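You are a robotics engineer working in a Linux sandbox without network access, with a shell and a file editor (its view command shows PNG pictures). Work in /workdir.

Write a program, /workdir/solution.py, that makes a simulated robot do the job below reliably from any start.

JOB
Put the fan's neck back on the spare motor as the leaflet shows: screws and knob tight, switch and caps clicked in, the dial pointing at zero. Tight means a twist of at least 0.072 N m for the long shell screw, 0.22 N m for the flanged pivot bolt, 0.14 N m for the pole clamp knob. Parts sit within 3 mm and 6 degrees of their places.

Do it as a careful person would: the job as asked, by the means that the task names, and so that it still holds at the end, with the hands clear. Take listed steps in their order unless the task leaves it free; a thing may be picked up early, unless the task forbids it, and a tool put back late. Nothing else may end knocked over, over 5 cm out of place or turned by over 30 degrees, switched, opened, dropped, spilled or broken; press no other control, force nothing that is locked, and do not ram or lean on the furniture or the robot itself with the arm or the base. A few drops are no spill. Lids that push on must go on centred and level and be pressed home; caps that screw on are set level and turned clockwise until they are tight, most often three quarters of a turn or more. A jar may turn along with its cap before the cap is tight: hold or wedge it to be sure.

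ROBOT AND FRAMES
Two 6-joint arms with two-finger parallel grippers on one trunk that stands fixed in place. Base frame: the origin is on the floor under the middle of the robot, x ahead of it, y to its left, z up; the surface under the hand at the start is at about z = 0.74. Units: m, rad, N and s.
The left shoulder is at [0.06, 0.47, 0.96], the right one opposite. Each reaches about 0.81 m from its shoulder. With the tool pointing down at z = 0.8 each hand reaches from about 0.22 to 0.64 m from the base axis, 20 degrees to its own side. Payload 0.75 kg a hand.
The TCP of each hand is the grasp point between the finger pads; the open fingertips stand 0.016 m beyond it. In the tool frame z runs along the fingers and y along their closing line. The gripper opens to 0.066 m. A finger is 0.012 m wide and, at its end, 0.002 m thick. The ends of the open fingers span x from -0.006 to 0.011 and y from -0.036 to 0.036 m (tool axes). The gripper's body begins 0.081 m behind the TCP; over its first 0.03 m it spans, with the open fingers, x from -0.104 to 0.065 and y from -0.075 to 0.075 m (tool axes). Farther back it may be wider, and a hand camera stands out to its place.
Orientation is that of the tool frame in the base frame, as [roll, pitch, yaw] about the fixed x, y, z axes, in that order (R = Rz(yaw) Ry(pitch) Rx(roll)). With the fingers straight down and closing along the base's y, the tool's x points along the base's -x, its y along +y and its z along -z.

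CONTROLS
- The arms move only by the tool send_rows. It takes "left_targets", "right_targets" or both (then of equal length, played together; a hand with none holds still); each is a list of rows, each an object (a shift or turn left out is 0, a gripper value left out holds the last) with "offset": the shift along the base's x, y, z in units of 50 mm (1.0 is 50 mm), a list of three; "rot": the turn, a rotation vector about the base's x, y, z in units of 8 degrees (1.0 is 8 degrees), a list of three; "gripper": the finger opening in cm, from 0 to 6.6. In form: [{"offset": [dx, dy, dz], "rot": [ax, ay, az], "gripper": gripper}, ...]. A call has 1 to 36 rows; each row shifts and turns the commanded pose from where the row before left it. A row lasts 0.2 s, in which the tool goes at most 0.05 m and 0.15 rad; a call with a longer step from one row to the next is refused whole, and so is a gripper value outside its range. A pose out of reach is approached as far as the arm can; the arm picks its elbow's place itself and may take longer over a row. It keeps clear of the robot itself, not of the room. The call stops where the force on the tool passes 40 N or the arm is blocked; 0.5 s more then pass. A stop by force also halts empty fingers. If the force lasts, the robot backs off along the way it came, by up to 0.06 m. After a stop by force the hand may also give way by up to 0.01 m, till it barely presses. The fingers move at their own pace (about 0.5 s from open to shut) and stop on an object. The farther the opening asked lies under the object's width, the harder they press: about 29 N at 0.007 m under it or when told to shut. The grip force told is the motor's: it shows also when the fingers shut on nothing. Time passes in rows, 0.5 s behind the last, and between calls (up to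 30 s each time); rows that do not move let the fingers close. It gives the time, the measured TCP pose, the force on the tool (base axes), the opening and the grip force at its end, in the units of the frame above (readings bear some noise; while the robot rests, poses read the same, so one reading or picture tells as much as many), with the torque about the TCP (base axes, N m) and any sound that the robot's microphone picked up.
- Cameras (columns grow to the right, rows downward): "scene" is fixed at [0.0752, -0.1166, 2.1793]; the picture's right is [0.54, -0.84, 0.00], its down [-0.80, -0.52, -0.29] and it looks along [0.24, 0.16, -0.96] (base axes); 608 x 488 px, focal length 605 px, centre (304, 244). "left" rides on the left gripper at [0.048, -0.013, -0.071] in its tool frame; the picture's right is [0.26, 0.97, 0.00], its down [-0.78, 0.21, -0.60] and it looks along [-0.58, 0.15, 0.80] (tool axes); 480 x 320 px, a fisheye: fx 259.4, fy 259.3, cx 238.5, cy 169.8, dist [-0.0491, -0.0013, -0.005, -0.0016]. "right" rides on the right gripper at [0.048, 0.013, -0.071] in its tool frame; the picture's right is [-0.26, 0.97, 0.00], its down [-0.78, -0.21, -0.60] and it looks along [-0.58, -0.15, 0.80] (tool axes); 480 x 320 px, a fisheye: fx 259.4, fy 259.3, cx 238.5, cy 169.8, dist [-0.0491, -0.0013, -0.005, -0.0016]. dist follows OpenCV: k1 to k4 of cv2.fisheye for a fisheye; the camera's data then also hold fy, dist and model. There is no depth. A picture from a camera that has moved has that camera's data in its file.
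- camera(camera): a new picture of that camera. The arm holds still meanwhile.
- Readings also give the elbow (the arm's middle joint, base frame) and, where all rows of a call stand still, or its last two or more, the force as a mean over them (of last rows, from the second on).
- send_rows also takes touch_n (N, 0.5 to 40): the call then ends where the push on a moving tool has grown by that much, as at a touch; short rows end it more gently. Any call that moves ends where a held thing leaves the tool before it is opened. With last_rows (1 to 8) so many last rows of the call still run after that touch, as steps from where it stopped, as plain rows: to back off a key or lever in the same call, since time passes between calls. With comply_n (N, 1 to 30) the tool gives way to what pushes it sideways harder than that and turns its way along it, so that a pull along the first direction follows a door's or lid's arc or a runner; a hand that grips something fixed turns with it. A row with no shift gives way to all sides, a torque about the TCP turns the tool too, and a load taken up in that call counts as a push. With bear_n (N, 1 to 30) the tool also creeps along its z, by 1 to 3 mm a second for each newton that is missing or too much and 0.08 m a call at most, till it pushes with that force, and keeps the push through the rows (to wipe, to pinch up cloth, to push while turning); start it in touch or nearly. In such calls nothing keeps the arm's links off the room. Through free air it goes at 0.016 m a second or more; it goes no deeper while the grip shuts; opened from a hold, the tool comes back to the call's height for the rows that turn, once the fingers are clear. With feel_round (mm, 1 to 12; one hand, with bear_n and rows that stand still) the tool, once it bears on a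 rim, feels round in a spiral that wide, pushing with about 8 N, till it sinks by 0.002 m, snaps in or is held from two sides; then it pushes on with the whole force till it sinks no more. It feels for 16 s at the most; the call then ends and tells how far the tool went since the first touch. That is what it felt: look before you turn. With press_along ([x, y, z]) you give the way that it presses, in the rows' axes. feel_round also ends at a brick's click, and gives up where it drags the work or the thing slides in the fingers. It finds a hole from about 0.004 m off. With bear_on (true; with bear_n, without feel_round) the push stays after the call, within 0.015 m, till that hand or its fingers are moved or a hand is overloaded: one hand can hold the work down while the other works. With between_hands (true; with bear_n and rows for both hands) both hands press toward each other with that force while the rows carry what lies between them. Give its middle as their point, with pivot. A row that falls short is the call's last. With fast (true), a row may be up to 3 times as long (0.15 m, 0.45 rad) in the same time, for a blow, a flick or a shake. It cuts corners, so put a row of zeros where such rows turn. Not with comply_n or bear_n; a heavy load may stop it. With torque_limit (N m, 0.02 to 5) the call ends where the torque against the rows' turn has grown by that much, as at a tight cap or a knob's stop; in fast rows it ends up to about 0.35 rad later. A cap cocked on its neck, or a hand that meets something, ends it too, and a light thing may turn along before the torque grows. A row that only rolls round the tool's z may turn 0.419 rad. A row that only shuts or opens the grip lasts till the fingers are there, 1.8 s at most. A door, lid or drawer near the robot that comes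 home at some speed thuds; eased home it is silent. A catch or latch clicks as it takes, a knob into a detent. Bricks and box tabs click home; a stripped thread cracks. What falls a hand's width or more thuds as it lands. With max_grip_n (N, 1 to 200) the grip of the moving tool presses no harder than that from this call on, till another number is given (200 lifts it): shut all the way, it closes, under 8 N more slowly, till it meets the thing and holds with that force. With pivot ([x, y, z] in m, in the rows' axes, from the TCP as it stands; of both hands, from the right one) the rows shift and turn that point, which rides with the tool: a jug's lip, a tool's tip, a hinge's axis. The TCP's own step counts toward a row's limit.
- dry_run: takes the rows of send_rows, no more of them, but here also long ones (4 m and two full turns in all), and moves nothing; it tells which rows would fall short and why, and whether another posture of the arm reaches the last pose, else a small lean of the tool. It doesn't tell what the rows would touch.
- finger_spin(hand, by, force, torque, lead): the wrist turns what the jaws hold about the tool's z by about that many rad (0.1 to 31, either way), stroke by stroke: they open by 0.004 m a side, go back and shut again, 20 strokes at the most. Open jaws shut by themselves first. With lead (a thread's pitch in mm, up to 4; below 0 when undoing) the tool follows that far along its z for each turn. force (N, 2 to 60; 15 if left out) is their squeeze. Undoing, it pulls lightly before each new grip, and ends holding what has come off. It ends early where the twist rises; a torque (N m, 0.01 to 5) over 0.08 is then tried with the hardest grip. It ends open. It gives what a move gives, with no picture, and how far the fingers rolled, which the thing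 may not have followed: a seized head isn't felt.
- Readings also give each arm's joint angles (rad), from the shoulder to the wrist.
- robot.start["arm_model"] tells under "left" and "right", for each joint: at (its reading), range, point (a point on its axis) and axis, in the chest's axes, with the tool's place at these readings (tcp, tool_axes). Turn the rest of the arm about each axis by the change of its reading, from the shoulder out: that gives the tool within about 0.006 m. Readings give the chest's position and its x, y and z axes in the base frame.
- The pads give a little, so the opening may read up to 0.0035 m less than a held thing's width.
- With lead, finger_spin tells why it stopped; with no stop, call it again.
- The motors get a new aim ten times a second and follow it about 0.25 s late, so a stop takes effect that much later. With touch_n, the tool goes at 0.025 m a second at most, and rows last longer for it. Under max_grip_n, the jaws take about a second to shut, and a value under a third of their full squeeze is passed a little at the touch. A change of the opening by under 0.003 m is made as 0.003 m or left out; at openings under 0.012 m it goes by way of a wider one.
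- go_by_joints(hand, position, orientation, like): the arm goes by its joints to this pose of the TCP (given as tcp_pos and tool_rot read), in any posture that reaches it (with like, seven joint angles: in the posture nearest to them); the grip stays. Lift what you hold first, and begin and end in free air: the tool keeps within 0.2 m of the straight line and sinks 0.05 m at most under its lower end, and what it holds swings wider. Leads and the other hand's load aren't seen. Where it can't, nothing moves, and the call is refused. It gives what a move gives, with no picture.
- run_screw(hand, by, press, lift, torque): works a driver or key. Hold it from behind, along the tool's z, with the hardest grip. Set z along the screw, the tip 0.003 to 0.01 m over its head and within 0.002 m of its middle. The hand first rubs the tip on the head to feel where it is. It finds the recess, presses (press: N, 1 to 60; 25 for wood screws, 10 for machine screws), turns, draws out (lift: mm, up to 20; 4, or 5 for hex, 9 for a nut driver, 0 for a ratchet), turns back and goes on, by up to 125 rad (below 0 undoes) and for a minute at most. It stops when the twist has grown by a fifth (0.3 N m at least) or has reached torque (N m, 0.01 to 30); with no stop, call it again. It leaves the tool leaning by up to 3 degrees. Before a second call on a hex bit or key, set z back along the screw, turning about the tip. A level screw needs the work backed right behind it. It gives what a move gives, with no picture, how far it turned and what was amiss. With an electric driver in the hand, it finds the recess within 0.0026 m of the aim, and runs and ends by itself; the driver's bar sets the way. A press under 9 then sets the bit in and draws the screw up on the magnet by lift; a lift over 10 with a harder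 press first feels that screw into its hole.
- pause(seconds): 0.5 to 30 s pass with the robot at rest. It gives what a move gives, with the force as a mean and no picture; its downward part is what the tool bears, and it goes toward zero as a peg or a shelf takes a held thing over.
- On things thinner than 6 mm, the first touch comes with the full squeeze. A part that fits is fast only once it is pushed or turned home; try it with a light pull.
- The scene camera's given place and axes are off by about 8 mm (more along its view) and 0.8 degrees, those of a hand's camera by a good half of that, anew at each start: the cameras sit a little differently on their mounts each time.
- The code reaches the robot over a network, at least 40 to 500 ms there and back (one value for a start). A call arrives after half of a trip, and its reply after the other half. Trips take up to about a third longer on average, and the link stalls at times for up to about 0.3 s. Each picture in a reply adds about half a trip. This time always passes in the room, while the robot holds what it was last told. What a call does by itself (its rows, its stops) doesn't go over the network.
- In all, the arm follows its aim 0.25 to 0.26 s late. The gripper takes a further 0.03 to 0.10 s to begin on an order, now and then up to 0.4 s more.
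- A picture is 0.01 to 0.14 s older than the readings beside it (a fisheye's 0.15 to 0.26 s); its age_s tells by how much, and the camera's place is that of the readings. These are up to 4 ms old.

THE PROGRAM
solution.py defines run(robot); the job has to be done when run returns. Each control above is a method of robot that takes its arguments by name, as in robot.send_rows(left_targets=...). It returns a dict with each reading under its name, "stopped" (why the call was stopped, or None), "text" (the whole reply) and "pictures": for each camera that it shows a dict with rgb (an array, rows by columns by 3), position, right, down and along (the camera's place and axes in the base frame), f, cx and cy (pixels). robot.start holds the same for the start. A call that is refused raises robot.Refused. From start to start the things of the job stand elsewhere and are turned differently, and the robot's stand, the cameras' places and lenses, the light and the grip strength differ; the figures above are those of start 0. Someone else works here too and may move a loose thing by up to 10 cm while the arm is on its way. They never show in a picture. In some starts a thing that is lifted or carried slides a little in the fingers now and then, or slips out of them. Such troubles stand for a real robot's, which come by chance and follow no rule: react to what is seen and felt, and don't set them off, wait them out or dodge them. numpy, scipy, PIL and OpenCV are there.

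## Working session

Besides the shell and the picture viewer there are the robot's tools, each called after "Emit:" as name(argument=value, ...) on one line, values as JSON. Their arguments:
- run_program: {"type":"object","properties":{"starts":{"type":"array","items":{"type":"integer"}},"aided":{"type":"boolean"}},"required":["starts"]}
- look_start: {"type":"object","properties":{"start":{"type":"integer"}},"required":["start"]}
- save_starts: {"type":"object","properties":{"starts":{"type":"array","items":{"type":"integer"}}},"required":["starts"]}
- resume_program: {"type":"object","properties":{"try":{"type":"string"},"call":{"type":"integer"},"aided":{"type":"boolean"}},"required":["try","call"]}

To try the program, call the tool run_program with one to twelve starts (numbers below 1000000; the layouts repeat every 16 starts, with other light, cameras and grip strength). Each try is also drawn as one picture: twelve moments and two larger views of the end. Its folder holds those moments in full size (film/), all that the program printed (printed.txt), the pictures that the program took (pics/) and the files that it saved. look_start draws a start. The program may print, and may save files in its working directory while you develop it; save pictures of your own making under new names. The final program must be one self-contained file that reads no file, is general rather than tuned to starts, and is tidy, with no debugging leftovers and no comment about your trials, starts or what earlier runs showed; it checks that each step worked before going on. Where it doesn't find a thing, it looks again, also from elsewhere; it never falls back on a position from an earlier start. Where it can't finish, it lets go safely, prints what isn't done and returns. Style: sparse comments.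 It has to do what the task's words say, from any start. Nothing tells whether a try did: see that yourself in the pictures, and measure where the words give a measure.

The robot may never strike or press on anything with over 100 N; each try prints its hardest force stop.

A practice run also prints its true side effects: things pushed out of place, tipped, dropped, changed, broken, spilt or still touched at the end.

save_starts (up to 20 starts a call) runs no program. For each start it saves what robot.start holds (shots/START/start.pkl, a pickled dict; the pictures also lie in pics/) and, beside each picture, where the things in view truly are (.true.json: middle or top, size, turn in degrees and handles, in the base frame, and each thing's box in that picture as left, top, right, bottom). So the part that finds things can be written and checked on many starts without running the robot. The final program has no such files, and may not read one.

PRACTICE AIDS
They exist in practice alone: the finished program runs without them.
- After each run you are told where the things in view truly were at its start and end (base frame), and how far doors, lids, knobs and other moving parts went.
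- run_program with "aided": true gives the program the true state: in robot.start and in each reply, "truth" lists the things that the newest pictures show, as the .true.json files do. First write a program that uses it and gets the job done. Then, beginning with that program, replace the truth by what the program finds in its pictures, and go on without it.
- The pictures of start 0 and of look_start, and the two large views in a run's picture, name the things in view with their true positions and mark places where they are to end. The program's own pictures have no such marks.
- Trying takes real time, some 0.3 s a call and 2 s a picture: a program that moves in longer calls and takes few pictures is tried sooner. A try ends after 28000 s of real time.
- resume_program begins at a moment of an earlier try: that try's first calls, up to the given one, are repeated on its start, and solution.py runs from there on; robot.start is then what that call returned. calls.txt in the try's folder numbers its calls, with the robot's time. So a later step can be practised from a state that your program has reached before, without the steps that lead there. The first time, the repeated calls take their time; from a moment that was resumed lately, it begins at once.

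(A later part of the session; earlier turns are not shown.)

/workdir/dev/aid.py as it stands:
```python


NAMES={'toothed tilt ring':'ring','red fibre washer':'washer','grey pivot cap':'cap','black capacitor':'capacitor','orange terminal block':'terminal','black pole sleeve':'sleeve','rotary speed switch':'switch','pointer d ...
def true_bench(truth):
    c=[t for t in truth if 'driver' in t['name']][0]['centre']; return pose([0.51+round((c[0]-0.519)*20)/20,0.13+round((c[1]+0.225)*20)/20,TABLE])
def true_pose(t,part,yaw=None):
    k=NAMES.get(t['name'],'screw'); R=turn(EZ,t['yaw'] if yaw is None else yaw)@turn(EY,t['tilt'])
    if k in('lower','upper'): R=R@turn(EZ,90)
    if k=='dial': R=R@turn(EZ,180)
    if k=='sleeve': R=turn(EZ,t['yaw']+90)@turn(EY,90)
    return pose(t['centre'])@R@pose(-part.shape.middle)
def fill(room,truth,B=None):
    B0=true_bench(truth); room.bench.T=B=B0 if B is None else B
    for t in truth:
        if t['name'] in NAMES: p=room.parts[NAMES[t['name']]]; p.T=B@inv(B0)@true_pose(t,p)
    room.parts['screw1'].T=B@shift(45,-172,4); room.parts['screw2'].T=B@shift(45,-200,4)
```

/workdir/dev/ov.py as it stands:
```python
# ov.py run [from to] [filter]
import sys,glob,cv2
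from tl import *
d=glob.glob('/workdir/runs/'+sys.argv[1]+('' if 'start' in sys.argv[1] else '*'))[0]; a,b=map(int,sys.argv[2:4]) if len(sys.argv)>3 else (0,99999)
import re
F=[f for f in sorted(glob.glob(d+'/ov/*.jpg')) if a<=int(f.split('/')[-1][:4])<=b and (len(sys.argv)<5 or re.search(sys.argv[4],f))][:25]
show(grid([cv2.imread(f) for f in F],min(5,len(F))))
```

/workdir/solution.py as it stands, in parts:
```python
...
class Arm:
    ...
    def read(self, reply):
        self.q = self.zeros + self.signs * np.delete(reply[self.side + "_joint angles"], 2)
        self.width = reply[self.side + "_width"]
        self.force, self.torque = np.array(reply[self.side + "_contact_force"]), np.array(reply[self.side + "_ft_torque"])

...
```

```bash
cd /workdir; cat src/f_room.py src/g_hands.py
```

```text
# ---------------------------------------------------------------- finding a way

FAR = 40 * MM


def lattice(low, high, step):
    """Points on the table, rows along x and columns along y."""
    x, y = np.meshgrid(np.arange(low[0], high[0], step), np.arange(low[1], high[1], step), indexing="ij")
    return np.stack([x, y, np.full(x.shape, TABLE)], -1)


Take = collections.namedtuple("Take", "cost arm grip tool opening", defaults=[None] * 4)


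class Room:
    """What stands where, and which moves keep clear of it."""

    def __init__(self, robot):
        self.robot = robot
        self.arms = [Arm(robot, "left"), Arm(robot, "right")]
        fixtures = cradle_shape() + stands_shape()
        self.wood = fixtures + Shape([box(*TOP, (-20, 0))])
        self.bench = Thing(fixtures + motor_shape() + surroundings_shape())
        self.leaflet = Thing(leaflet_shape())
        self.trunk = Thing(Shape([box((-150, 155), 1210, (700, 805))]), np.eye(4))
        self.parts = make_parts()
        self.driver = Part("screwdriver", driver_shape(), ROUND, None, pinch(109, 27), (95,))
        self.hand, self.busy = hand_shape(), self.arms[0]
        self.random = np.random.default_rng(0)

    def things(self, *but):
        """All that stands round the busy hand, among it the other hand if that holds something out."""
        but += (self.busy.held,)
        found = [(p.shape, p.T) for p in (self.bench, self.leaflet, self.trunk, self.driver, *self.parts.values()) if p.T is not None and p not in but]
        return found + [(self.hand, arm.tool) for arm in self.arms if arm.held is not None and arm is not self.busy]

    def distance(self, points, things, limit=FAR):
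        """From points to the nearest of the things, up to a limit."""
        flat = points.reshape(-1, 3)
        out = np.full(len(flat), limit)
        for shape, T in things:
            ids = np.flatnonzero(((flat - apply(T, shape.middle)) ** 2).sum(1) < (shape.radius + limit) ** 2)
            local = apply(inv(T), flat[ids])
            close = (local.max(0, initial=-9) > shape.lows - limit) & (local.min(0, initial=9) < shape.highs + limit)
            for i in np.flatnonzero(close.all(1)):
                near = ((local > shape.lows[i] - limit) & (local < shape.highs[i] + limit)).all(1)
                if near.any():
                    out[ids[near]] = np.minimum(out[ids[near]], shape.solids[i].distance(local[near]))
        return out.reshape(points.shape[:-1])

    def clearance(self, arm, q, opening, things, load=None, enough=10 * MM):
        """The least room to spare around the hand, the forearm and a load, for a stack of joint values."""
        elbow, wrist, tool = (arm.base(arm.errors) @ T for T in arm.chain(q + arm.errors[6:12]))
        local = HAND[:, :3] + HAND[:, 3:4] * EY * (np.zeros(len(q)) + opening)[:, None, None]
        local[..., 1] *= -np.sign(arm.shoulder[1])
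        needs = HAND[:, 4]
        if load is not None:
            local, needs = np.concatenate([local, np.tile(load, (len(q), 1, 1))], 1), np.r_[needs, np.zeros(len(load))]
        points = local @ tool[:, :3, :3].transpose(0, 2, 1) + tool[:, None, :3, 3]
        forearm = wrist[:, None, :3, 3] + np.linspace(0, 0.7, 7)[:, None] * (elbow - wrist)[:, None, :3, 3]
        points, needs = np.concatenate([points, forearm], 1), np.r_[needs, np.linspace(41, 52, 7) * MM]
        spare = np.minimum((points[..., 2] - TABLE - needs + 4 * np.maximum(points[..., 2] - TABLE - needs, 0)).min(1), enough)
        for group in (needs < 11 * MM, needs >= 11 * MM):
            gaps = self.distance(points[:, group], things, needs[group].max() + enough) - needs[group]
            spare = np.minimum(spare, gaps.min(1))
        return spare

    def effort(self, arm, tools, openings, things, sloping=14):
        """A cost for each tool pose; infinite where the hand can't come down to it or its jaws slope too much."""
        cost = np.full(len(tools), np.inf)
        tilt, slope = np.arccos(np.clip(-tools[:, 2, 2], -1, 1)) / DEG, np.abs(tools[:, 2, 1]) / (sloping * DEG)
        ids = np.flatnonzero((tilt < 63) & (slope < 1))
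        q, above = arm.joints(tools[ids]), arm.joints(lifted(tools[ids], 35 * MM))
        stretch = np.maximum(arm.stretch(q), arm.stretch(above))
        cost[ids] = ((tilt[ids] / 32) ** 2 + 5 * slope[ids] ** 2 + 0.03 * q[:, 5] ** 2 + np.exp((0.2 - q[:, 4]) / 0.12)
                     + 2 * np.exp((stretch - REACH) / (8 * MM)))
        ok = arm.allows(q) & arm.allows(above) & (np.abs(q[:, 5]) < 2.9) & (stretch < REACH - 3 * MM)
        for joints, weight in ((q, 0.6), (above, 0.4)):
            if ok.any():
                spare = self.clearance(arm, joints[ok], (np.zeros(len(tools)) + openings)[ids[ok]], things, enough=5 * MM)
                cost[ids[ok]] += weight * (1 - spare / (5 * MM)) ** 2
                ok[ok] = spare >= 0
        cost[ids[~ok]] = np.inf
        return cost

    def grip_costs(self, part, poses, things, slack=9 * MM):
        """For each arm and each of a part's grips the least cost over equivalent poses, and the tool pose that has it."""
        tools, openings = poses[:, None] @ part.grips, np.tile(part.widths, len(poses)) + slack
        cost = np.array([self.effort(arm, np.concatenate(tools), openings, things).reshape(len(poses), -1) for arm in self.arms])
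        return cost.min(1) + part.dislikes / 2, tools[cost.argmin(1), range(len(part.grips))]

    def snatch(self, part, things, rounds=9):
        """The cheapest way found to take a part, be it askew, which will do for moving it to a better place."""
        pads, best = (part.T @ part.turns)[:, None] @ part.grips @ pose(PAD), Take(np.inf)
        upright = np.argwhere((pads[..., 2, 2] < -0.4) & (np.abs(pads[..., 2, 1]) < 0.14 + np.abs(pads[..., 2, 1]).min(0)))
        for tries in range(rounds if len(upright) else 0):
            turns, grips = self.random.choice(upright, 5000 * (1 + tries)).T
            skews, slopes, rises = self.random.uniform(-1, 1, (3, len(grips))) ** (1 if tries else 3)
            skews, slopes, chosen = skews * part.askews[grips] * DEG, slopes * 30 * DEG, pads[turns, grips]
            headings, aslant = np.arctan2(chosen[:, 1, 1], chosen[:, 0, 1]), np.arccos(np.cos(skews) * np.cos(slopes))
            tools = spun(2, headings + skews) @ spun(1, slopes) @ spun(2, -headings) @ chosen
            tools[:, :3, 3] = chosen[:, :3, 3] + np.abs(rises * slopes * part.widths[grips] / 4)[:, None] * EZ
            tools, openings = tools @ pose(-PAD), (part.widths[grips] + 14 * MM * np.sin(aslant)) / np.cos(aslant) + 7 * MM
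            openings = np.minimum(openings, WIDEST)
            for arm in self.arms:
                cost = self.effort(arm, tools, openings, [*things, (part.shape, part.T)], 32) + part.dislikes[grips] + (skews / 0.45) ** 2
                if cost.min() < best.cost:
                    best = Take(cost.min(), arm, *(values[cost.argmin()] for values in (grips, tools, openings)))
            if best.cost < 3 + 1.5 * tries:
                break
        return best

    def stops(self, part, seats, things, sides=(0, 0.07, -0.07, 0.22, -0.2)):
        """Ways to set a part down at roomy places: the equivalent poses, their grips' costs, and the cost from there to a seat."""
        front = apply(self.bench.T, EX * TOP[0][0] * MM)[0]
        points = lattice((max(front + 0.05, 0.26), -0.36), (0.48, 0.55), 0.01).reshape(-1, 3)
        room = self.distance(points + np.array([3, 60])[:, None, None] * MM * EZ, things, part.shape.radius + 32 * MM).min(0)
        stays = [(stay, 5 * abs(stay[2, 2] - part.resting(stay)[2, 2])) for stay in part.stays]
        if not any(np.allclose(part.resting(part.T), stay) for stay in part.stays):
            stays.append((part.resting(part.T), 2))
        stops, dislikes = [], []
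        for side in sides:
            spot = points[(5 * room - np.hypot(points[:, 0] - 0.32, points[:, 1] - side)).argmax()]
            room = room - (np.linalg.norm(points - spot, axis=1) < 0.045)
            for stay, dislike in stays:
                for yaw in np.arange(0, 360 / (part.fold if abs(stay[2, 2]) > 0.99 else 1), 45):
                    T = turn(EZ, yaw) @ stay
                    stops.append(pose(spot - apply(T, part.shape.middle) * [1, 1, 0]) @ T @ part.turns)
                    dislikes.append(1 + dislike)
        there = np.array([self.grip_costs(part, poses, things)[0] for poses in stops])
        onward = self.grip_costs(part, seats, self.things(part), 4 * MM)[0]
        for _ in range(3):
            remaining = (there + onward).min((1, 2)) + dislikes
            onward = np.minimum(onward, (there + remaining[:, None, None]).min(0))
        return np.array(stops), there, remaining

    def route(self, part, seats):
        """How to take a part on its cheapest way to a seat, and the stops if it has to be set down between."""
        things, stops = self.things(part), None
        first, tools = self.grip_costs(part, part.T @ part.turns, things)
        total = first + self.grip_costs(part, seats, things, 4 * MM)[0]
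        if total.min() > 1.5:
            stops = _, there, remaining = self.stops(part, seats, things)
            via = first + (there + remaining[:, None, None]).min(0)
            moved = remaining[[part.resting(T) is part.resting(part.T) for T in stops[0][:, 0]]].min() + 2
            if moved < min(via.min(), total.min()):
                take = self.snatch(part, things)
                if take.cost + moved < min(via.min(), total.min()):
                    return take, stops
            total, stops = (via, stops) if via.min() < total.min() else (total, None)
        side, grip = np.unravel_index(total.argmin(), total.shape)
        return Take(total.min(), self.arms[side], grip, tools[side, grip], part.widths[grip] + 7 * MM), stops

    def way(self, arm, goal, width):
        """A path to joint values over and round whatever stands between."""
        load, things = None if arm.held is None else apply(arm.grasp, arm.held.points), self.things()
        ends = self.clearance(arm, np.array([arm.q, goal]), width, things, load, 25 * MM)
        ways = []
        for swing, rise in itertools.product((0, 0.3, -0.3), (0, 0.06, 0.12, 0.2, 0.3, 0.45, 0.6)):
            stops = [arm.q, *(np.clip(q + rise * np.array([swing, -1, 0, 0, 1, 0]), *arm.limits) for q in (arm.q, goal) if rise), goal]
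            path = sum((arm.paced(a, b) for a, b in zip(stops, stops[1:])), [])
            fine = np.vstack([np.linspace(a, b, 2, endpoint=False) for a, b in zip([arm.q, *path], path)])
            gone = np.r_[0, np.cumsum(np.abs(np.diff(fine, axis=0)) @ [0.5, 0.5, 0.35, 0.2, 0.2, 0.1])]
            wanted = np.minimum(np.minimum(ends[0] + gone / 5, ends[1] + (gone[-1] - gone) / 5), 25 * MM) - 3 * MM
            spare = self.clearance(arm, fine, width, things, load, 25 * MM)
            if spare.min() > min(ends.min(), 0) - 3 * MM:
                if (spare > wanted).all():
                    return path
                ways.append(((spare - wanted / 2).min() + spare.min(), path))
        if not ways:
            raise Trouble("there is no clear way")
        return max(ways, key=lambda way: way[0])[1]

    def travel(self, arm, goal, opening=None):
        self.busy = arm
        if opening is not None and opening < arm.width - 8 * MM:
            arm.grip(opening)
        arm.follow(self.way(arm, goal, max(arm.width, opening or 0)), opening, free=False)
        arm.nudge(np.zeros(6))


# ---------------------------------------------------------------- taking and setting down

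EMPTY = 1.5 * MM


class Hands(Room):
    """Looks, takes parts and sets them down."""

    def parked(self, arm):
        return arm.nominal_joints(pose([0.3, arm.shoulder[1], TABLE + 0.27]) @ DOWN)

    def go(self, arm, T, opening=None):
        for other in self.arms:
            if other is not arm and other.held is None:
                self.park(other)
        q = arm.joints(T)
        if not arm.allows(q):
            raise Trouble("that lies out of reach")
        self.travel(arm, q, opening)

    def park(self, arm):
        if np.abs(arm.q - self.parked(arm))[:3].max() > 0.1:
            self.travel(arm, np.r_[self.parked(arm)[:5], np.clip(arm.q[5], -0.5, 0.5)])

    def sight_bench(self, picture):
        arm = picture.arm
        arm.place(picture)
        search = WIDE_SEARCH if len(arm.sightings) < 10 else {}
        return arm.learn(picture, self.bench.T, arm.compare(picture, self.bench.shape, self.bench.T, self.things(self.bench), **search))

    def look(self, arm):
        picture = arm.picture()
        if arm.held is not None:
            picture.blockers.append((arm.held.shape, inv(arm.eye(None)) @ arm.grasp))
        self.sight_bench(picture)
        return picture

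    def refine(self, part, pictures, mm, degrees, blurs=(2, 1)):
        fit = Fit(part.shape, part.T, part.doubt(part.T, mm, degrees), pictures, self.things(part), blurs)
        note("refine", part, pictures, fit)
        if fit.count > 20 and fit.score > 0.25:
            part.T = fit.T
        return fit

    def check_grasp(self, arm, picture, *guesses):
        """Measures how the held part sits in the fingers, in which it may have slid."""
        part, tool = arm.held, arm.true(picture.q)
        picture.blockers.pop()
        fit = Fit(part.shape, tool @ arm.grasp, part.doubt(arm.grasp, (0.7, 0.3, 0.7), (1.5, 2.5, 1.5)), [picture], self.things(), (2, 1))
        slid = max((Fit(part.shape, tool @ grasp, part.doubt(grasp, (2.5, 0.5, 2.5), (4, 10, 4)), [picture], self.things(), (3, 2, 1))
                    for grasp in (arm.grasp, *guesses)), key=lambda fit: fit.score * (fit.count > 15))
        note("grasp", part, [picture], slid if slid.score > 1.2 * fit.score + 0.04 else fit, tool @ arm.grasp, fit.score, slid.score)
        fit = slid if slid.score > 1.2 * fit.score + 0.04 else fit
        if fit.count > 15 and fit.score > 0.2:
            arm.grasp = inv(tool) @ fit.T
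        elif arm.width < EMPTY:
            raise Trouble(f"the {part.name} isn't in the fingers")
        picture.blockers.append((part.shape, inv(arm.eye(None)) @ arm.grasp))

    def hover(self, arm, T, opening, least=25 * MM):
        """The lowest pose over T from which the hand can travel."""
        load = None if arm.held is None else apply(arm.grasp, arm.held.points)
        poses = np.array([lifted(T, h) for h in least + np.arange(0, 60, 5) * MM])
        q = arm.joints(poses)
        ok = arm.allows(q)
        if not ok.any():
            raise Trouble("that lies out of reach")
        return poses[ok][self.clearance(arm, q[ok], opening, self.things(), load, 18 * MM).argmax()]

    def roomiest(self, arm, T, least, most, things, enough=2 * MM):
        """The widest opening for which the fingers have room."""
        openings = np.minimum(np.linspace(most, least, 7), WIDEST)
        return openings[self.clearance(arm, np.tile(arm.joints(T), (7, 1)), openings, things, enough=enough).round(4).argmax()]

    def come_down(self, arm, T, above, point=PAD, opening=None, within=0.45 * MM):
        """Stops a height over T, from where a dip takes a point of the tool to its place."""
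        q = arm.joints(T)
        before = arm.true(q + np.eye(6)[1] * above / arm.jacobian(q, point)[2, 1])
        if arm.height(before) > 12 * MM:
            arm.glide(lifted(before, 8 * MM), 12 * MM, opening=opening)
        arm.glide(before, 3 * MM, opening=opening)
        arm.settle(T, point, within)
        note("settled", arm, T, point)

    def take(self, part, take):
        arm, before, width = take.arm, part.T, part.widths[take.grip]
        above = self.hover(arm, take.tool, take.opening, 30 * MM)
        self.go(arm, above, self.roomiest(arm, above, take.opening, WIDEST, self.things(), 15 * MM))
        if self.refine(part, [self.look(arm)], (1.5, 1.5, 0.5), (0.7, 0.7, 3)).score < 0.19:
            raise Trouble(f"the {part.name} isn't where it was")
        T = part.T @ inv(before) @ take.tool
        if part.fold > 4 or not arm.allows(arm.joints(T)):
            T = pose(apply(T, PAD) - apply(take.tool, PAD)) @ take.tool
        opening = self.roomiest(arm, T, take.opening - 2 * MM, take.opening + 9 * MM, self.things(part))
        self.come_down(arm, T, 5 * MM, opening=opening, within=0.7 * MM)
        arm.dip(T)
        arm.grip(0)
        note("gripped", arm, T, PAD)
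        if arm.width < 0.5 * width - 4 * MM or arm.width > take.opening:
            raise Trouble(f"the {part.name} isn't in the fingers")
        lying = inv(arm.tool) @ part.T
        grip = max(part.turns @ part.grips[take.grip], key=lambda grip: np.trace(lying @ grip))
        arm.held, arm.grasp = part, pose((apply(lying @ grip, PAD) - PAD) * [1, 0, 1]) @ inv(grip)
        if self.distance(apply(part.T, part.points), [(self.bench.shape, self.bench.T)]).min() < -3 * MM:
            for height in (3, 7, 12, 18, 25):
                arm.glide(lifted(T, height * MM), 1.2 * MM, free=False)
        arm.glide(self.hover(arm, T, width, 30 * MM), 10 * MM, rest=1)
        self.check_grasp(arm, self.look(arm), lying)

    def placing(self, arm, poses, costs=0):
        """The handiest of some poses for the held part, or None."""
        tools = poses @ inv(arm.grasp)
        for rise in (1, 4):
            cost = self.effort(arm, lifted(tools, rise * MM), arm.width + 4 * MM, self.things(), 35) + costs
            if np.isfinite(cost).any():
                return poses[(cost + 0.05 * np.abs(arm.joints(tools)[:, 5] - arm.q[5])).argmin()]
        return None

    def sink(self, arm, depth, point=PAD, pace=4 * MM):
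        """Lowers the tool straight by a depth, or till it bears."""
        T = lifted(arm.tool, -depth)
        for _ in range(20):
            left = arm.height(T)
            if left < 4 * MM or arm.bears():
                break
            arm.glide(lifted(T, max(left - pace, 2 * MM)), 2 * MM, free=False)
            note("sink", arm, T, PAD)
        return arm.dip(T, point, 2)

    def press(self, arm, force, point):
        """Bears straight down through a point of the tool till a click or a force, then eases off."""
        aim = arm.aim
        with contextlib.suppress(Trouble):
            for _ in range(8):
                missing = force - arm.force[2]
                if missing < 1.5 or arm.clicked:
                    break
                arm.play([arm.aim - arm.jacobian(arm.q, point)[2] * min(0.8 * missing, 10) / STIFFNESS])
                note("press", arm, arm.tool, PAD)
            arm.play([aim])

    def withdraw(self, arm):
        """Opens the jaws a little, lifts them clear and opens them as far as there is room."""
        T = arm.tool
        arm.grip(self.roomiest(arm, T, arm.width + 6 * MM, arm.width + 14 * MM, self.things()))
        if arm.held is not None:
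            arm.held.T, arm.held = T @ arm.grasp, None
        above = self.hover(arm, T, WIDEST, 25 * MM)
        arm.glide(above, 8 * MM)
        arm.grip(self.roomiest(arm, above, arm.width, WIDEST, self.things(), 10 * MM))

    def set_down(self, arm, stops):
        """Sets the held part down at the best of the stops, and makes sure of how it lies."""
        part, (poses, _, remaining) = arm.held, stops
        goal = self.placing(arm, np.concatenate(poses), np.repeat(np.minimum(remaining, 30), part.fold))
        if goal is None:
            goal = poses[0, 0]
            T = pose(goal[:3, 3] - arm.tool[:3, 3]) @ arm.tool
            T = lifted(T, TABLE - min(apply(T @ arm.grasp, part.points)[:, 2].min(), apply(T, HAND[:, :3])[:, 2].min() - 3 * MM))
        else:
            T = goal @ inv(arm.grasp)
        self.go(arm, self.hover(arm, T, arm.width))
        self.come_down(arm, T, 5 * MM, within=3 * MM)
        arm.dip(lifted(T, -1 * MM), ticks=2)
        self.withdraw(arm)
        part.T = part.settled(part.T, TABLE)
        if self.refine(part, [self.look(arm)], (2, 2, 0.1), (0.1, 0.1, 5)).score < 0.25:
            raise Trouble(f"the {part.name} doesn't lie as it was set down")
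```

```bash
cd /workdir; cat src/i_driver.py src/j_job.py; cat dev/m_job.py dev/mk.py
```

```text
# ---------------------------------------------------------------- the screwdriver

COLLAR, HANDLE, HEAD = 109 * MM, 150 * MM, 29.3 * MM


class Driving(Search):
    """The right hand fetches the screwdriver by its collar; the left one, which reaches the bolt, takes it from behind."""

    def stance(self, point, tip=TIP, hover=30 * MM):
        """The arm and the pose with which a tip of the tool reaches a point most upright."""
        for lean in np.arange(0, 30, 0.5):
            for arm in sorted(self.arms, key=lambda arm: norm(point - arm.shoulder)):
                T = pose(point) @ turn(EZ, heading(point - arm.shoulder)) @ turn(EY, -lean) @ DOWN @ pose(-tip)
                if arm.stretch(arm.joints(lifted(T, hover))) < REACH - 2 * MM:
                    return arm, T
        raise Trouble("that lies out of reach")

    def first_free(self, arm, tools, moves, things, load=None, enough=15 * MM):
        """The first of some tool poses that leaves the hand room, also after each of some moves, or else the roomiest."""
        spare = np.full(len(tools), enough)
        for poses in (tools, *(move(tools) for move in moves)):
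            q = arm.joints(poses)
            ok = arm.allows(q) & (arm.stretch(q) < REACH - 12 * MM) & (np.abs(q[:, 5]) < 2.8) & (q[:, 4] > 0.5) & (spare > 0)
            spare[~ok] = -1
            if ok.any():
                spare[ok] = np.minimum(spare[ok], self.clearance(arm, q[ok], 50 * MM, things, load, enough))
        if spare.max() < 0:
            raise Trouble("there is no room to handle the screwdriver")
        return tools[spare.argmax()]

    def clasp(self, arm, T, back, point):
        """Takes the screwdriver at T, coming along the fingers."""
        driver, height = self.driver, apply(inv(self.driver.T) @ T, point)[2]
        self.go(arm, T @ pose(-back * EZ), WIDEST)
        if self.refine(driver, [self.look(arm)], (2, 2, 1), 1.5, (3, 2, 1)).score < 0.19:
            raise Trouble("the screwdriver isn't where it was")
        T = pose(apply(driver.T, height * EZ) - apply(T, point)) @ T
        arm.glide(T, 12 * MM, opening=46 * MM)
        arm.trim(T, point)
        note("shot", arm, driver)
        arm.grip(0)
        note("gripped", arm, T, point)
        if arm.width < 15 * MM:
            raise Trouble("the screwdriver isn't in the fingers")
        grasp = inv(arm.tool) @ driver.T
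        arm.held, arm.grasp = driver, pose(-apply(grasp, height * EZ) * EY) @ grasp

    def unclasp(self, arm, back):
        arm.grip(46 * MM)
        arm.held = None
        arm.glide(arm.tool @ pose(-back * EZ), 12 * MM)

    def draw_driver(self):
        """Lifts the screwdriver out of its block with the right hand."""
        arm = self.busy = self.arms[1]
        collar = pose(apply(self.driver.T, COLLAR * EZ))
        tools = np.array([collar @ turn(EZ, yaw) @ turn(EY, -tilt) @ turn(EX, 180) @ pose(-PAD)
                          for tilt in (70, 64, 58) for yaw in (90, 82, 98, 0, -8, 8)])
        T = self.first_free(arm, tools, (lambda T: lifted(T, 90 * MM), lambda T: T @ shift(z=-55)), self.things(self.driver), enough=8 * MM)
        self.clasp(arm, T, 55 * MM, PAD)
        T = arm.tool
        for height, pace in ((5, 1.5), (15, 2), (35, 3), (65, 4), (90, 6)):
            arm.glide(lifted(T, height * MM), pace * MM, free=False)
            note("gripped", arm, T, PAD)
        self.check_grasp(arm, self.look(arm))

    def pass_driver(self):
        """Passes the screwdriver from the right hand to the left one; returns the hands' poses at that."""
        left, right = self.arms
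        held = pose(R=right.tool[:3, :3]) @ pose(-right.grasp[:3, 3])
        tools = np.array([pose([x, y, TABLE + z]) @ turn(EZ, yaw - heading(held[:3, 2])) @ held
                          for z in (0.07, 0.09) for x, y in ((0.28, 0.03), (0.24, 0.02), (0.3, 0.08), (0.22, -0.01)) for yaw in (125, 115, 135)])
        self.go(right, self.first_free(right, tools, (lambda T: T @ shift(z=-55),), self.things(), apply(right.grasp, self.driver.points)))
        self.check_grasp(right, self.look(right))
        self.driver.T, self.busy = right.tool @ right.grasp, left
        flats = self.driver.T @ turn(EZ, heading(self.driver.T[:3, :3].T @ right.tool[:3, 1]))
        tools = np.array([flats @ turn(EZ, yaw) @ pose(HANDLE * EZ) @ DOWN for yaw in range(0, 360, 90)])
        self.clasp(left, self.first_free(left, tools, (lambda T: T @ shift(z=-85),), self.things(self.driver)), 85 * MM, TIP)
        poses = left.tool, right.tool
        self.unclasp(right, 55 * MM)
        note("shot", right, self.driver)
        self.check_grasp(left, self.look(left))
        return poses


# ---------------------------------------------------------------- the job

PUSH = 32
PECKS = [np.zeros(3)] * 2 + [turn(EZ, a)[:3, 0] * r * MM for r, step in ((1.2, 90), (2.2, 60)) for a in range(0, 360, step)]


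class Job(Driving):
    def seat_of(self, key):
        seat = SEATS[key]
        return self.parts.get(seat.base, self.bench).T @ seat.T

    def insert(self, arm, key, goal):
        """Sets the held part into its seat, feeling round for it where it doesn't go in; tells whether it did."""
        part, seat = arm.held, SEATS[key]
        spin = inv(self.seat_of(key)) @ lifted(goal, -seat.drop)
        self.go(arm, self.hover(arm, goal @ inv(arm.grasp), arm.width, seat.entry - seat.drop + 18 * MM))
        arm.clicked = False
        for aside in PECKS:
            picture = self.look(arm)
            self.check_grasp(arm, picture)
            if seat.base:
                self.refine(self.parts[seat.base], [picture], (0.4, 0.4, 0.2), 0.3, (1,))
            T, lead = pose(aside) @ self.seat_of(key) @ spin @ inv(arm.grasp), apply(arm.grasp, seat.lead)
            if not np.isfinite(self.effort(arm, lifted(T, seat.drop + 5 * MM)[None], arm.width, self.things(), 40)[0]):
                break
            self.come_down(arm, lifted(T, seat.entry), 4 * MM, lead)
            note("picture", arm)
            arm.dip(lifted(T, seat.entry - 2.5 * MM), lead, 2)
            self.sink(arm, arm.height(T, lead) - (seat.drop or -1.5 * MM), lead)
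            note("inserted", arm, T, lead)
            entered = arm.height(T, lead) < max(seat.entry - 3 * MM, 2.3 * MM)
            if seat.push:
                self.press(arm, PUSH, lead)
                note("inserted", arm, T, lead)
            if arm.clicked or entered:
                self.withdraw(arm)
                part.T = self.seat_of(key) @ spin
                return True
            arm.glide(lifted(T, seat.entry + 6 * MM))
        arm.glide(self.hover(arm, arm.tool, arm.width, 10 * MM))
        return False

    def press_home(self, key):
        """Presses on a part's top with the fingertips; tells whether it clicked."""
        height, opening = SEATS[key].push
        arm, T = self.stance(apply(self.seat_of(key), EZ * height))
        self.go(arm, self.hover(arm, T, opening), opening)
        self.come_down(arm, T, 8 * MM, TIP, within=1 * MM)
        arm.clicked = False
        self.sink(arm, 10 * MM, TIP)
        self.press(arm, PUSH, TIP)
        note("inserted", arm, T, TIP)
        self.withdraw(arm)
        return arm.clicked

    def seated(self, arm, key):
        """Looks whether a part sits in its place; if not, its pose is what the picture shows."""
        part, seat, picture = self.parts[key], SEATS[key], self.look(arm)
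        T = lifted(part.T, seat.drop * bool(seat.thread))
        home, astray = (Fit(part.shape, T, part.doubt(T, *doubt), [picture], self.things(part), (3, 2, 1))
                        for doubt in (((0.6, 0.6, 0.6 + 2 * bool(seat.thread)), 1), (3, 6)))
        note("refine", part, [picture], home)
        note("refine", part, [picture], astray)
        good = home.score > max(0.15, 0.75 * astray.score)
        part.T = home.T if good else astray.T
        return good

    def wind_back(self, arm, T, roll, opening, height):
        """Opens the jaws, rolls them back and centres them on T again."""
        self.wind(arm, roll - arm.aim[5], opening)
        T = T @ turn(EZ, (arm.q[5] - arm.joints(T)[5]) / DEG)
        arm.settle(T, TIP, 1.1 * MM, height)
        arm.nudge(np.zeros(6), relax=True)

    def wind(self, arm, by, opening=0, **limits):
        """Sets the jaws and rolls them clockwise; tells whether that went freely."""
        try:
            arm.play([arm.aim + np.eye(6)[5] * a for a in np.linspace(0, by, 2 + int(abs(by) / 0.38))], opening, **limits)
        except Trouble:
            return False
        return True

    def tighten(self, arm, key):
        part, seat = self.parts[key], SEATS[key]
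        base, thread = self.parts.get(seat.base, self.bench), seat.thread
        arm, T = self.stance(apply(self.seat_of(key), EZ * thread.running[0]))
        self.go(arm, lifted(T, 28 * MM), WIDEST)
        picture = self.look(arm)
        if seat.base:
            self.refine(base, [picture], (0.7, 0.7, 0.1), 0.3)
        part.T = lifted(base.T @ seat.T, 5 * MM)
        self.refine(part, [picture], (0.2, 0.2, 3), 0.2)
        part.T = base.T @ seat.T
        high, low = (pose(apply(part.T, EZ * height) - apply(T, TIP)) @ T for height, _ in (thread.running, thread.tightening))
        left = TURNS * 2 * np.pi
        self.come_down(arm, lifted(high, TURNS * PITCH * thread.follow), 1 * MM, TIP, thread.running[1] + 9 * MM, 1.5 * MM)
        note("snapshot", "turn_" + key)
        outward = heading(part.T[:3, 3] - base.T[:3, 3]) if seat.base else heading(high[:3, 0])
        middle = wrap(heading(high[:3, 0]) - outward) * DEG
        for _ in range(8):
            while left > 0:
                by = 5.4 if left > 5 else min(left + 0.2, 2.8)
                gap = left / (2 * np.pi) * PITCH
                self.wind_back(arm, lifted(high, gap * thread.follow), np.clip(middle - by / 2, -2.9, 2.9 - by),
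                               thread.running[1] + 9 * MM, 0.6 * MM + 0.4 * gap * (1 - thread.follow))
                note("stroke", arm, part, low)
                free = self.wind(arm, by, torque_limit=0.08, max_grip_n=thread.squeeze)
                left = (left - by) * free
                note("stroke", arm, part, low)
            left = 2.6
            for i in range(3):
                arm.play([arm.aim], thread.tightening[1] + 7 * MM, max_grip_n=200)
                self.wind_back(arm, low, 2.6 * round(middle / np.pi) - 0.35, thread.tightening[1] + 7 * MM, 0.4 * MM)
                arm.grip(0)
                twists = []
                while len(twists) < 12 and sum(twists[-4:]) < 4 * 1.3 * thread.torque:
                    arm.play([arm.aim + np.eye(6)[5] * a for a in (0.03, 0.06)])
                    twists.append(arm.torque[2] - 0.03)
                note("stroke", arm, part, low, np.array(twists) * 100)
                note("shot", arm, part)
                if np.mean(twists[-4:]) < 0.03:
                    break
                if sum(twists[-4:]) >= 4 * 1.3 * thread.torque or i == 2:
                    arm.grip(thread.tightening[1] + 9 * MM)
                    self.withdraw(arm)
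                    return True
        raise Trouble(f"the {part.name} doesn't get tight")

    def seats(self, key):
        return lifted(self.seat_of(key), SEATS[key].drop) @ self.parts[key].turns

    def advance(self, key):
        """Moves a part one leg toward its seat; tells whether it is in there now."""
        part, seat = self.parts[key], SEATS[key]
        take, stops = self.route(part, self.seats(key))
        note("route", part, take, stops)
        if not np.isfinite(take.cost):
            return self.make_room(key)
        self.take(part, take)
        goal = None if stops else self.placing(take.arm, self.seats(key))
        if goal is None or not self.insert(take.arm, key, goal):
            self.set_down(take.arm, stops or self.stops(part, self.seats(key), self.things()))
            return False
        clicked = take.arm.clicked
        part.fitted = clicked or self.seated(take.arm, key) and (not seat.push or self.press_home(key))
        return part.fitted

    def move_aside(self, key, obstacles=()):
        part = self.parts[key]
        take = self.snatch(part, self.things(part))
        note("route", part, take, True)
        if not np.isfinite(take.cost):
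            return self.make_room(key)
        things = [*self.things(), *obstacles]
        self.take(part, take)
        poses, there, _ = self.stops(part, part.T[None], things, (0.3, 0.38, -0.25))
        self.set_down(take.arm, (poses, there, 3 * (poses[:, 0, 2, 2] != part.stays[0][2, 2])))
        return True

    def make_room(self, key):
        """Moves the loose part aside that lies nearest to one which can't be taken."""
        part = self.parts[key]
        gaps = {k: self.distance(apply(part.T, part.points), [(p.shape, p.T)]).min() for k, p in self.parts.items()
                if p is not part and p.T is not None and not p.fitted and k not in SCREW_HOLES}
        for other in sorted(gaps, key=gaps.get):
            if gaps[other] < FAR and np.isfinite(self.snatch(self.parts[other], self.things(self.parts[other])).cost):
                self.persist(other, self.move_aside)
                return False
        raise Trouble(f"there is no way to take the {part.name}")

    def clear_cradle(self):
        """Moves the parts aside that the shells would come to stand over."""
        lower = self.seat_of("lower")
        shells = [(self.parts["lower"].shape, lower), (self.parts["upper"].shape, lower @ SEATS["upper"].T)]
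        fixed = self.things(*self.parts.values())
        for key, part in self.parts.items():
            if part.T is None or part.fitted or key in ("lower", *SCREW_HOLES):
                continue
            if self.distance(apply(part.T, part.points), shells, 0.13).min() < 0.12:
                later = self.snatch(part, fixed + shells[:1 + (SEATS[key].base != "lower")], 4)
                if later.cost > self.snatch(part, fixed, 4).cost + 2:
                    self.persist(key, functools.partial(self.move_aside, obstacles=shells))

    def recover(self, key):
        """Frees the hands after a mishap, and finds the part again."""
        part, arm = self.parts[key], self.busy
        if arm.held is not None:
            arm.grip(0)
            if arm.width > EMPTY:
                arm.glide(self.hover(arm, arm.tool, arm.width, 10 * MM))
                self.check_grasp(arm, self.look(arm))
                return self.set_down(arm, self.stops(part, self.seats(key), self.things()))
        self.withdraw(arm)
        if not part.fitted:
            self.regain(part)

    def persist(self, key, step):
        """Repeats a step till it tells that it is done, recovering from mishaps between."""
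        mishaps, troubled = [], False
        for _ in range(12):
            try:
                if troubled:
                    self.recover(key)
                troubled = False
                if step(key):
                    return
            except (Trouble, self.robot.Refused) as trouble:
                note("TROUBLE", trouble)
                mishaps.append(trouble)
                troubled = True
                if len(mishaps) > 4:
                    break
        raise Trouble(mishaps[-1] if mishaps else f"the {self.parts[key].name} doesn't go into its place")

    def fit_part(self, key):
        if key == "lower":
            self.clear_cradle()
        self.persist(key, self.advance)
        if SEATS[key].thread:
            self.persist(key, self.tighten)
def main(job):
    if not CFG.get('state'):
        job.survey()
        for k,p in job.parts.items(): say('seen',k,p.sure,'MISSING' if p.T is None else off_truth(p,p.T))
    if CFG.get('first'): exec(CFG['first'],globals(),dict(job=job))
    for key in CFG.get('steps',list(SEATS)):
        snapshot(key)
        try:
            if key in CFG.get('exp',()):
                if not job.parts[key].fitted: job.persist(key,job.advance)
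                snapshot('turn_'+key); globals()['exp_'+key](job)
            else: job.fit_part(key)
        except Exception as e:
            say('FAILED',key,e if isinstance(e,Trouble) else traceback.format_exc()); print('FAILED',key,str(e)[:80])
            try: job.withdraw(job.busy)
            except Exception as e: say('no withdraw',e)
            if key in('lower','upper'): break
        if SPY.truth: say('RESULT',key,off_truth(job.parts[key],job.seat_of(key)))
def exp_bolt(job):
    part=job.parts['bolt']; S=job.seat_of('bolt'); part.T=S; arm=job.arms[0]
    if arm.held is None:
        arm.jump(arm.aim_for(arm.q)); job.withdraw(arm)
        job.draw_driver(); CFG['memo']=job.pass_driver()
    tip=arm.grasp[:3,3]; say('tip',tip*1e3)
    _,T=job.stance(apply(S,EZ*HEAD),tip,.02)
    job.go(arm,lifted(T,.02)); job.check_grasp(arm,job.look(arm)); tip=arm.grasp[:3,3]; say('tip',tip*1e3); _,T=job.stance(apply(S,EZ*HEAD),tip,.02)
    job.come_down(arm,T,.005,tip,within=.0007); note('shot',arm,part); snapshot('over')
    r=job.robot.run_screw(hand='left',by=3,press=10,lift=4,torque=.3); arm.read(r); arm.jump(arm.aim_for(arm.q)); note('stroke',arm,part,T); note('shot',arm,part)
# mk.py main.py "dict(...)"  -> development build ; mk.py final -> plain build
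import sys,glob,re
src=re.sub(r'~(?=-?\d)','',''.join(open(f).read() for f in sorted(glob.glob('/workdir/src/[a-y]_*.py'))))
R=lambda f:open('/workdir/dev/'+f).read()
open('/workdir/solution.py','w').write("import os\nos.environ['OPENBLAS_NUM_THREADS']='1'\n"+src+R('aid.py')+R('hooks.py')+'CFG=%s\n'%sys.argv[2]+R(sys.argv[1]))
```

```bash
cd /workdir/dev; cat hooks.py; python mk.py m_job.py "dict(steps=['bolt'],exp=['bolt'],state=('024_start52','end'))"; python -c "import ast;ast.parse(open('/workdir/solution.py').read())"
```

```text
import pickle,time,os,traceback,re
np.set_printoptions(linewidth=220,suppress=True,precision=1)
cv2.setNumThreads(1)
class Spy:
    def __init__(s,r,n=0): s.r=r; s.start=r.start; s.Refused=r.Refused; s.n=n; s.last=r.start; s.truth=r.start.get('truth'); s.f=open('calls.pkl','wb'); pickle.dump((n,'start',{},r.start),s.f)
    def merge(s,new):
        if new: s.truth=[t for t in s.truth or [] if t['name'] not in [u['name'] for u in new]]+list(new)
    def __getattr__(s,name):
        if name.startswith('__'): raise AttributeError(name)
        def call(**k):
            r=getattr(s.r,name)(**k); s.n+=1; s.merge(r.get('truth'))
            pickle.dump((s.n,name,k,{a:b for a,b in r.items() if a!='truth' or name=='camera'}),s.f)
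            if 'clock' in r:
                s.last=r; t=[l for l in r['text'].split('\n') if l and not re.match(r'(head pan|left_|right_|chest|clock|truth|stops so|left joints allow|right joints allow)',l)]
                if t: say('TEXT',*t)
            return r
        return call
LOGF=None; SPY=None; JOB=None; T0=time.time()
def fmt(v): return ','.join('%.1f'%x for x in np.ravel(v))
def say(*w):
    print(SPY.n,'%.0fs'%SPY.last['clock'],*[fmt(x) if isinstance(x,np.ndarray) else '%.2f'%x if isinstance(x,float) else x for x in w],file=LOGF,flush=True)
def crop(p,part,T,name,others=()):
    X=apply(inv(p.T)@T,part.shape.middle[None]); k=min(6,150/(max(part.shape.radius*1.1,0.03)/norm(X)*260)); c=p.project(X)[0]
    M=np.array([[-k,0,150+k*c[0]],[0,-k,150+k*c[1]]]); im=cv2.warpAffine(p.rgb[:,:,::-1].copy(),M,(300,300),flags=cv2.INTER_CUBIC); E=p.visible(part.shape,T,list(others),3)
    for q in (p.trace(E,T)[0]@M[:,:2].T+M[:,2] if len(E) else ()): cv2.circle(im,tuple(np.round(q*8).astype(int)),5,(255,255,0),-1,cv2.LINE_AA,3)
    cv2.putText(im,'%d %s'%(SPY.n,name),(3,14),0,0.5,(0,255,0),1); cv2.imwrite('ov/%04d_%s.jpg'%(SPY.n,name.replace(' ','_')),im)
def true_of(part):
    if not SPY.truth: return None
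    if part is JOB.driver: return [t for t in SPY.truth if 'driver' in t['name']]
    key=[k for k,p in JOB.parts.items() if p is part][0]; c=[t for t in SPY.truth if NAMES.get(t['name'],'screw' if 'shell screw' in t['name'] else '')==key.rstrip('12')]
    return c
def off_truth(part,T):
    c=true_of(part)
    if not c: return ''
    m=apply(true_bench(SPY.truth)@inv(JOB.bench.T)@T,part.shape.middle); t=min(c,key=lambda t:norm(m-t['centre']))
    return 'est-true %s tilt %.0f/%s yaw %.0f/%s'%(fmt((m-t['centre'])*1000),angle(T[:3,2],EZ),t['tilt'],heading(T[:3,0]),t['yaw'])
def note(what,*a):
    if what in('refine','grasp'):
        part,pics,fit=a[:3]; T=a[3] if len(a)>3 else part.T; m=part.shape.middle
        say(what,part.name,'n',fit.count,'score',fit.score,'moved',(apply(fit.T,m)-apply(T,m))*1000,rotvec(fit.T[:3,:3]@T[:3,:3].T)/DEG,off_truth(part,fit.T),*a[4:])
        crop(pics[-1],part,fit.T,what+' '+part.name,JOB.things(part))
    elif what in('settled','gripped','sink','press','inserted'):
        arm,T,pt=a; d=apply(arm.tool,pt)-apply(T,pt); j=arm.jacobian(arm.q,pt)[:3,1]
        if what=='settled': d[:2]-=j[:2]/j[2]*d[2]
        if what in('sink','press'): return print('   %s %s Fz%.0f;'%(what[0],fmt(d*1000) if what=='sink' else '%.1f'%((arm.tool[2,3]-TABLE)*1000),arm.force[2]),end='',file=LOGF)
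        say(what,d*1000,'rot',rotvec(arm.tool[:3,:3]@T[:3,:3].T)/DEG,'F',arm.force,'w %.1f z %.1f'%(arm.width*1000,(arm.tool[2,3]-TABLE)*1000))
    elif what=='shot': crop(a[0].picture(),a[1],a[1].T,'shot '+a[1].name,JOB.things(a[1]))
    elif what in('found','fingers','screw'): pass
    elif what=='route':
        part,take,stops=a; say(what,part.name,float(take.cost),*([take.arm.side,'via' if stops else 'direct','tilt %.0f slope %.0f w %.0f open %.0f'%(angle(take.tool[:3,2],-EZ),take.tool[2,1]/DEG,part.widths[take.grip]*1e3,take.opening*1e3)] if take.arm else []))
    elif what=='snapshot': snapshot(a[0])
    elif what=='stroke':
        arm,part,T=a[:3]; c=true_of(part); t=min(c,key=lambda t:norm(part.T[:3,3]-t['centre'])) if c else {}
        say(what,'q5 %.2f w %.1f Fz %.0f'%(arm.q[5],arm.width*1000,arm.force[2]),(apply(arm.tool,TIP)-apply(T,TIP))*1000,t.get('centre'),t.get('yaw'),*[' '.join('%d'%round(x) for x in v) for v in a[3:]])
    elif what=='picture':
        arm=a[0]
        if CFG.get('extra') and arm.held is not None:
            p=arm.picture(); crop(p,arm.held,arm.tool@arm.grasp,'at '+arm.held.name,JOB.things()); say('held',off_truth(arm.held,arm.tool@arm.grasp))
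    else: say(what,*a)
ARMKEYS=('errors','doubt','sightings','aim','way','lag','grasp')
def snapshot(key):
    J=JOB; pickle.dump(dict(n=SPY.n,start=SPY.start,truth=SPY.truth,bench=J.bench.T,driver=J.driver.T,memo=CFG.get('memo'),leaflet=J.leaflet.T,busy=J.arms.index(J.busy or J.arms[0]),parts={k:(p.T,p.sure,p.fitted) for k,p in J.parts.items()},arms=[{k:getattr(a,k) for k in ARMKEYS} for a in J.arms],held=[[k for k,p in dict(J.parts,driver=J.driver).items() if p is a.held] for a in J.arms]),open('state_%s.pkl'%key,'wb'))
    say('STEP',key,'real %.0f cpu %.0f'%(time.time()-T0,time.process_time()))
def begin(robot):
    global LOGF,SPY,JOB
    CFG.update(CFG.get('by',{}).get(int(os.getcwd().split('start')[-1].split('_')[0]),{}))
    os.makedirs('ov',exist_ok=True); LOGF=open('log.txt','w'); SPY=Spy(robot)
    if CFG.get('state'):
        S=pickle.load(open('/workdir/runs/%s/state_%s.pkl'%CFG['state'],'rb')); SPY.start=S['start']; SPY.n=S['n']; SPY.truth=S.get('truth'); SPY.merge(robot.start.get('truth'))
    JOB=Job(SPY)
    if CFG.get('state'):
        JOB.bench.T=S['bench']; JOB.driver.T=S.get('driver',JOB.bench.T@DRIVER_HOLE)
        JOB.leaflet.T,JOB.leaflet.sure,JOB.busy=S['leaflet'],True,JOB.arms[S['busy']]
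        for k,v in S['parts'].items(): JOB.parts[k].T,JOB.parts[k].sure,JOB.parts[k].fitted=v
        for a,d in zip(JOB.arms,S['arms']): a.__dict__.update(d); a.read(robot.start)
        for a,h in zip(JOB.arms,S['held']): a.held=dict(JOB.parts,driver=JOB.driver)[h[0]] if h else None
        CFG['memo']=S.get('memo')
    return JOB
def run(robot):
    job=begin(robot)
    try: main(job)
    except Exception: say(traceback.format_exc()); print(traceback.format_exc()[-200:])
    snapshot('end'); SPY.f.close()
```

Emit:
resume_program(try="024_start52", call=338, aided=true)

```text
start 52: the program ran to its end; ended at 558 s after 46 calls; force stops 0; side effects: neck driver is still touched; picture: runs/029_start52/film.png
truly, at the start (base frame, m): toothed tilt ring middle [0.348, -0.101, 0.744], turned -146.0 degrees; lower neck shell middle [0.429, 0.473, 0.757], turned 18.0 degrees; black capacitor middle [0.301, 0.246, 0.755], turned -19.0 degrees; orange terminal block middle [0.466, -0.066, 0.752], turned -158.0 degrees; black pole sleeve middle [0.284, 0.352, 0.756], turned -16.0 degrees; upper neck shell middle [0.46, 0.652, 0.758], turned 91.0 degrees; red fibre washer middle [0.329, -0.028, 0.742], turned -75.0 degrees; rotary speed switch middle [0.482, 0.164, 0.754], turned -4.0 degrees; flanged pivot bolt middle [0.313, 0.07, 0.747], turned -145.0 degrees; grey pivot cap middle [0.411, 0.038, 0.747], turned 62.0 degrees; pointer dial middle [0.399, 0.107, 0.751], turned -79.0 degrees; rubber cord bush middle [0.532, 0.242, 0.749], turned -175.0 degrees; pole clamp knob middle [0.507, 0.113, 0.753], turned -10.0 degrees; yellow cross screwdriver middle [0.519, -0.025, 0.848], turned 83.0 degrees
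truly, at the end (base frame, m): toothed tilt ring middle [0.511, 0.33, 0.802], turned -75.0 degrees; lower neck shell middle [0.429, 0.329, 0.803], turned -89.0 degrees; black capacitor middle [0.301, 0.246, 0.755], turned -19.0 degrees; orange terminal block middle [0.466, -0.066, 0.752], turned -158.0 degrees; black pole sleeve middle [0.284, 0.352, 0.756], turned -16.0 degrees; upper neck shell middle [0.46, 0.652, 0.758], turned 91.0 degrees; red fibre washer middle [0.509, 0.331, 0.818], turned -47.0 degrees; rotary speed switch middle [0.482, 0.164, 0.754], turned -4.0 degrees; long shell screw middle [0.555, 0.158, 0.766], turned -90.0 degrees; long shell screw middle [0.555, 0.13, 0.766], turned -90.0 degrees; flanged pivot bolt middle [0.51, 0.33, 0.811], turned 50.0 degrees; grey pivot cap middle [0.411, 0.038, 0.747], turned 62.0 degrees; pointer dial middle [0.399, 0.107, 0.751], turned -79.0 degrees; rubber cord bush middle [0.532, 0.242, 0.749], turned -175.0 degrees; pole clamp knob middle [0.507, 0.113, 0.753], turned -10.0 degrees; yellow cross screwdriver middle [0.504, 0.341, 0.908], turned -28.0 degrees
```

```bash
cd /workdir; cut -c1-330 runs/029_start52/log.txt; cd dev; python ov.py 029_start52 0 9999
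```

```text
363 474s STEP bolt real 2 cpu 1
363 474s STEP turn_bolt real 2 cpu 1
372 492s refine screwdriver n 238 score 0.40 moved -1.0,1.0,0.7 -0.3,-0.4,-0.0 est-true 0.4,-2.0,0.7 tilt 0/86 yaw -2/83.0
376 496s gripped 0.8,0.4,2.1 rot 0.1,-0.1,-0.1 F -11.5,-4.8,0.6 w 26.2 z 118.9
377 497s gripped -0.3,-0.3,1.7 rot -0.3,0.2,0.1 F 17.4,9.9,-11.3 w 26.2 z 120.6
378 499s gripped -0.6,-0.5,9.3 rot -0.5,0.4,0.1 F 13.4,8.0,-9.5 w 26.2 z 128.3
379 502s gripped -0.9,-0.9,31.2 rot -0.6,0.3,0.1 F 17.3,9.9,-9.5 w 26.2 z 150.2
380 504s gripped -0.3,-1.1,60.8 rot -0.5,-0.1,0.2 F 3.6,4.1,-8.9 w 26.2 z 179.8
381 506s gripped -0.9,-1.1,85.4 rot -0.6,0.0,-0.0 F 0.1,0.8,-7.9 w 26.2 z 204.5
382 506s grasp screwdriver n 349 score 0.37 moved -0.3,-0.9,0.1 1.8,-1.0,0.0 est-true 0.5,-4.2,-0.8 tilt 2/86 yaw -2/76.0 0.37 0.41
385 510s grasp screwdriver n 351 score 0.40 moved -0.6,0.3,0.7 -0.1,-0.1,-0.0 est-true -197.1,46.7,0.1 tilt 2/86 yaw 33/112.0 0.40 0.42
388 515s refine screwdriver n 401 score 0.41 moved -0.1,0.9,0.9 -0.3,0.7,0.0 est-true -197.2,47.5,2.0 tilt 1/86 yaw 33/113.0
394 521s gripped -0.6,-0.6,0.8 rot -0.1,0.0,-0.1 F 2.8,-4.0,-1.1 w 30.6 z 219.3
398 524s grasp screwdriver n 466 score 0.32 moved -0.9,0.8,-1.5 0.4,0.6,0.0 est-true -198.8,47.8,1.5 tilt 1/86 yaw 33/114.0 0.32 0.33
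398 524s tip 3.1,-2.4,152.2
403 533s grasp screwdriver n 474 score 0.38 moved -0.2,0.1,-0.1 0.1,0.2,-0.0 est-true 2.7,348.6,1.6 tilt 1/87 yaw 68/168.0 0.38 0.36
403 533s tip 3.7,-2.3,152.3
405 535s settled -0.1,-0.5,7.0 rot -0.4,-0.9,0.0 F 6.6,-2.0,3.4 w 30.6 z 245.0
406 535s STEP over real 64 cpu 2
407 557s TEXT turned: 0.0 stopped: the bit has slid off the head
408 558s stroke q5 0.30 w 29.8 Fz -3 -11.6,12.7,-18.3 [0.51, 0.33, 0.811] 50.00
409 558s RESULT bolt est-true 0.0,350.0,-0.0 tilt 0/0 yaw -2/50.0
409 558s STEP end real 93 cpu 2
```

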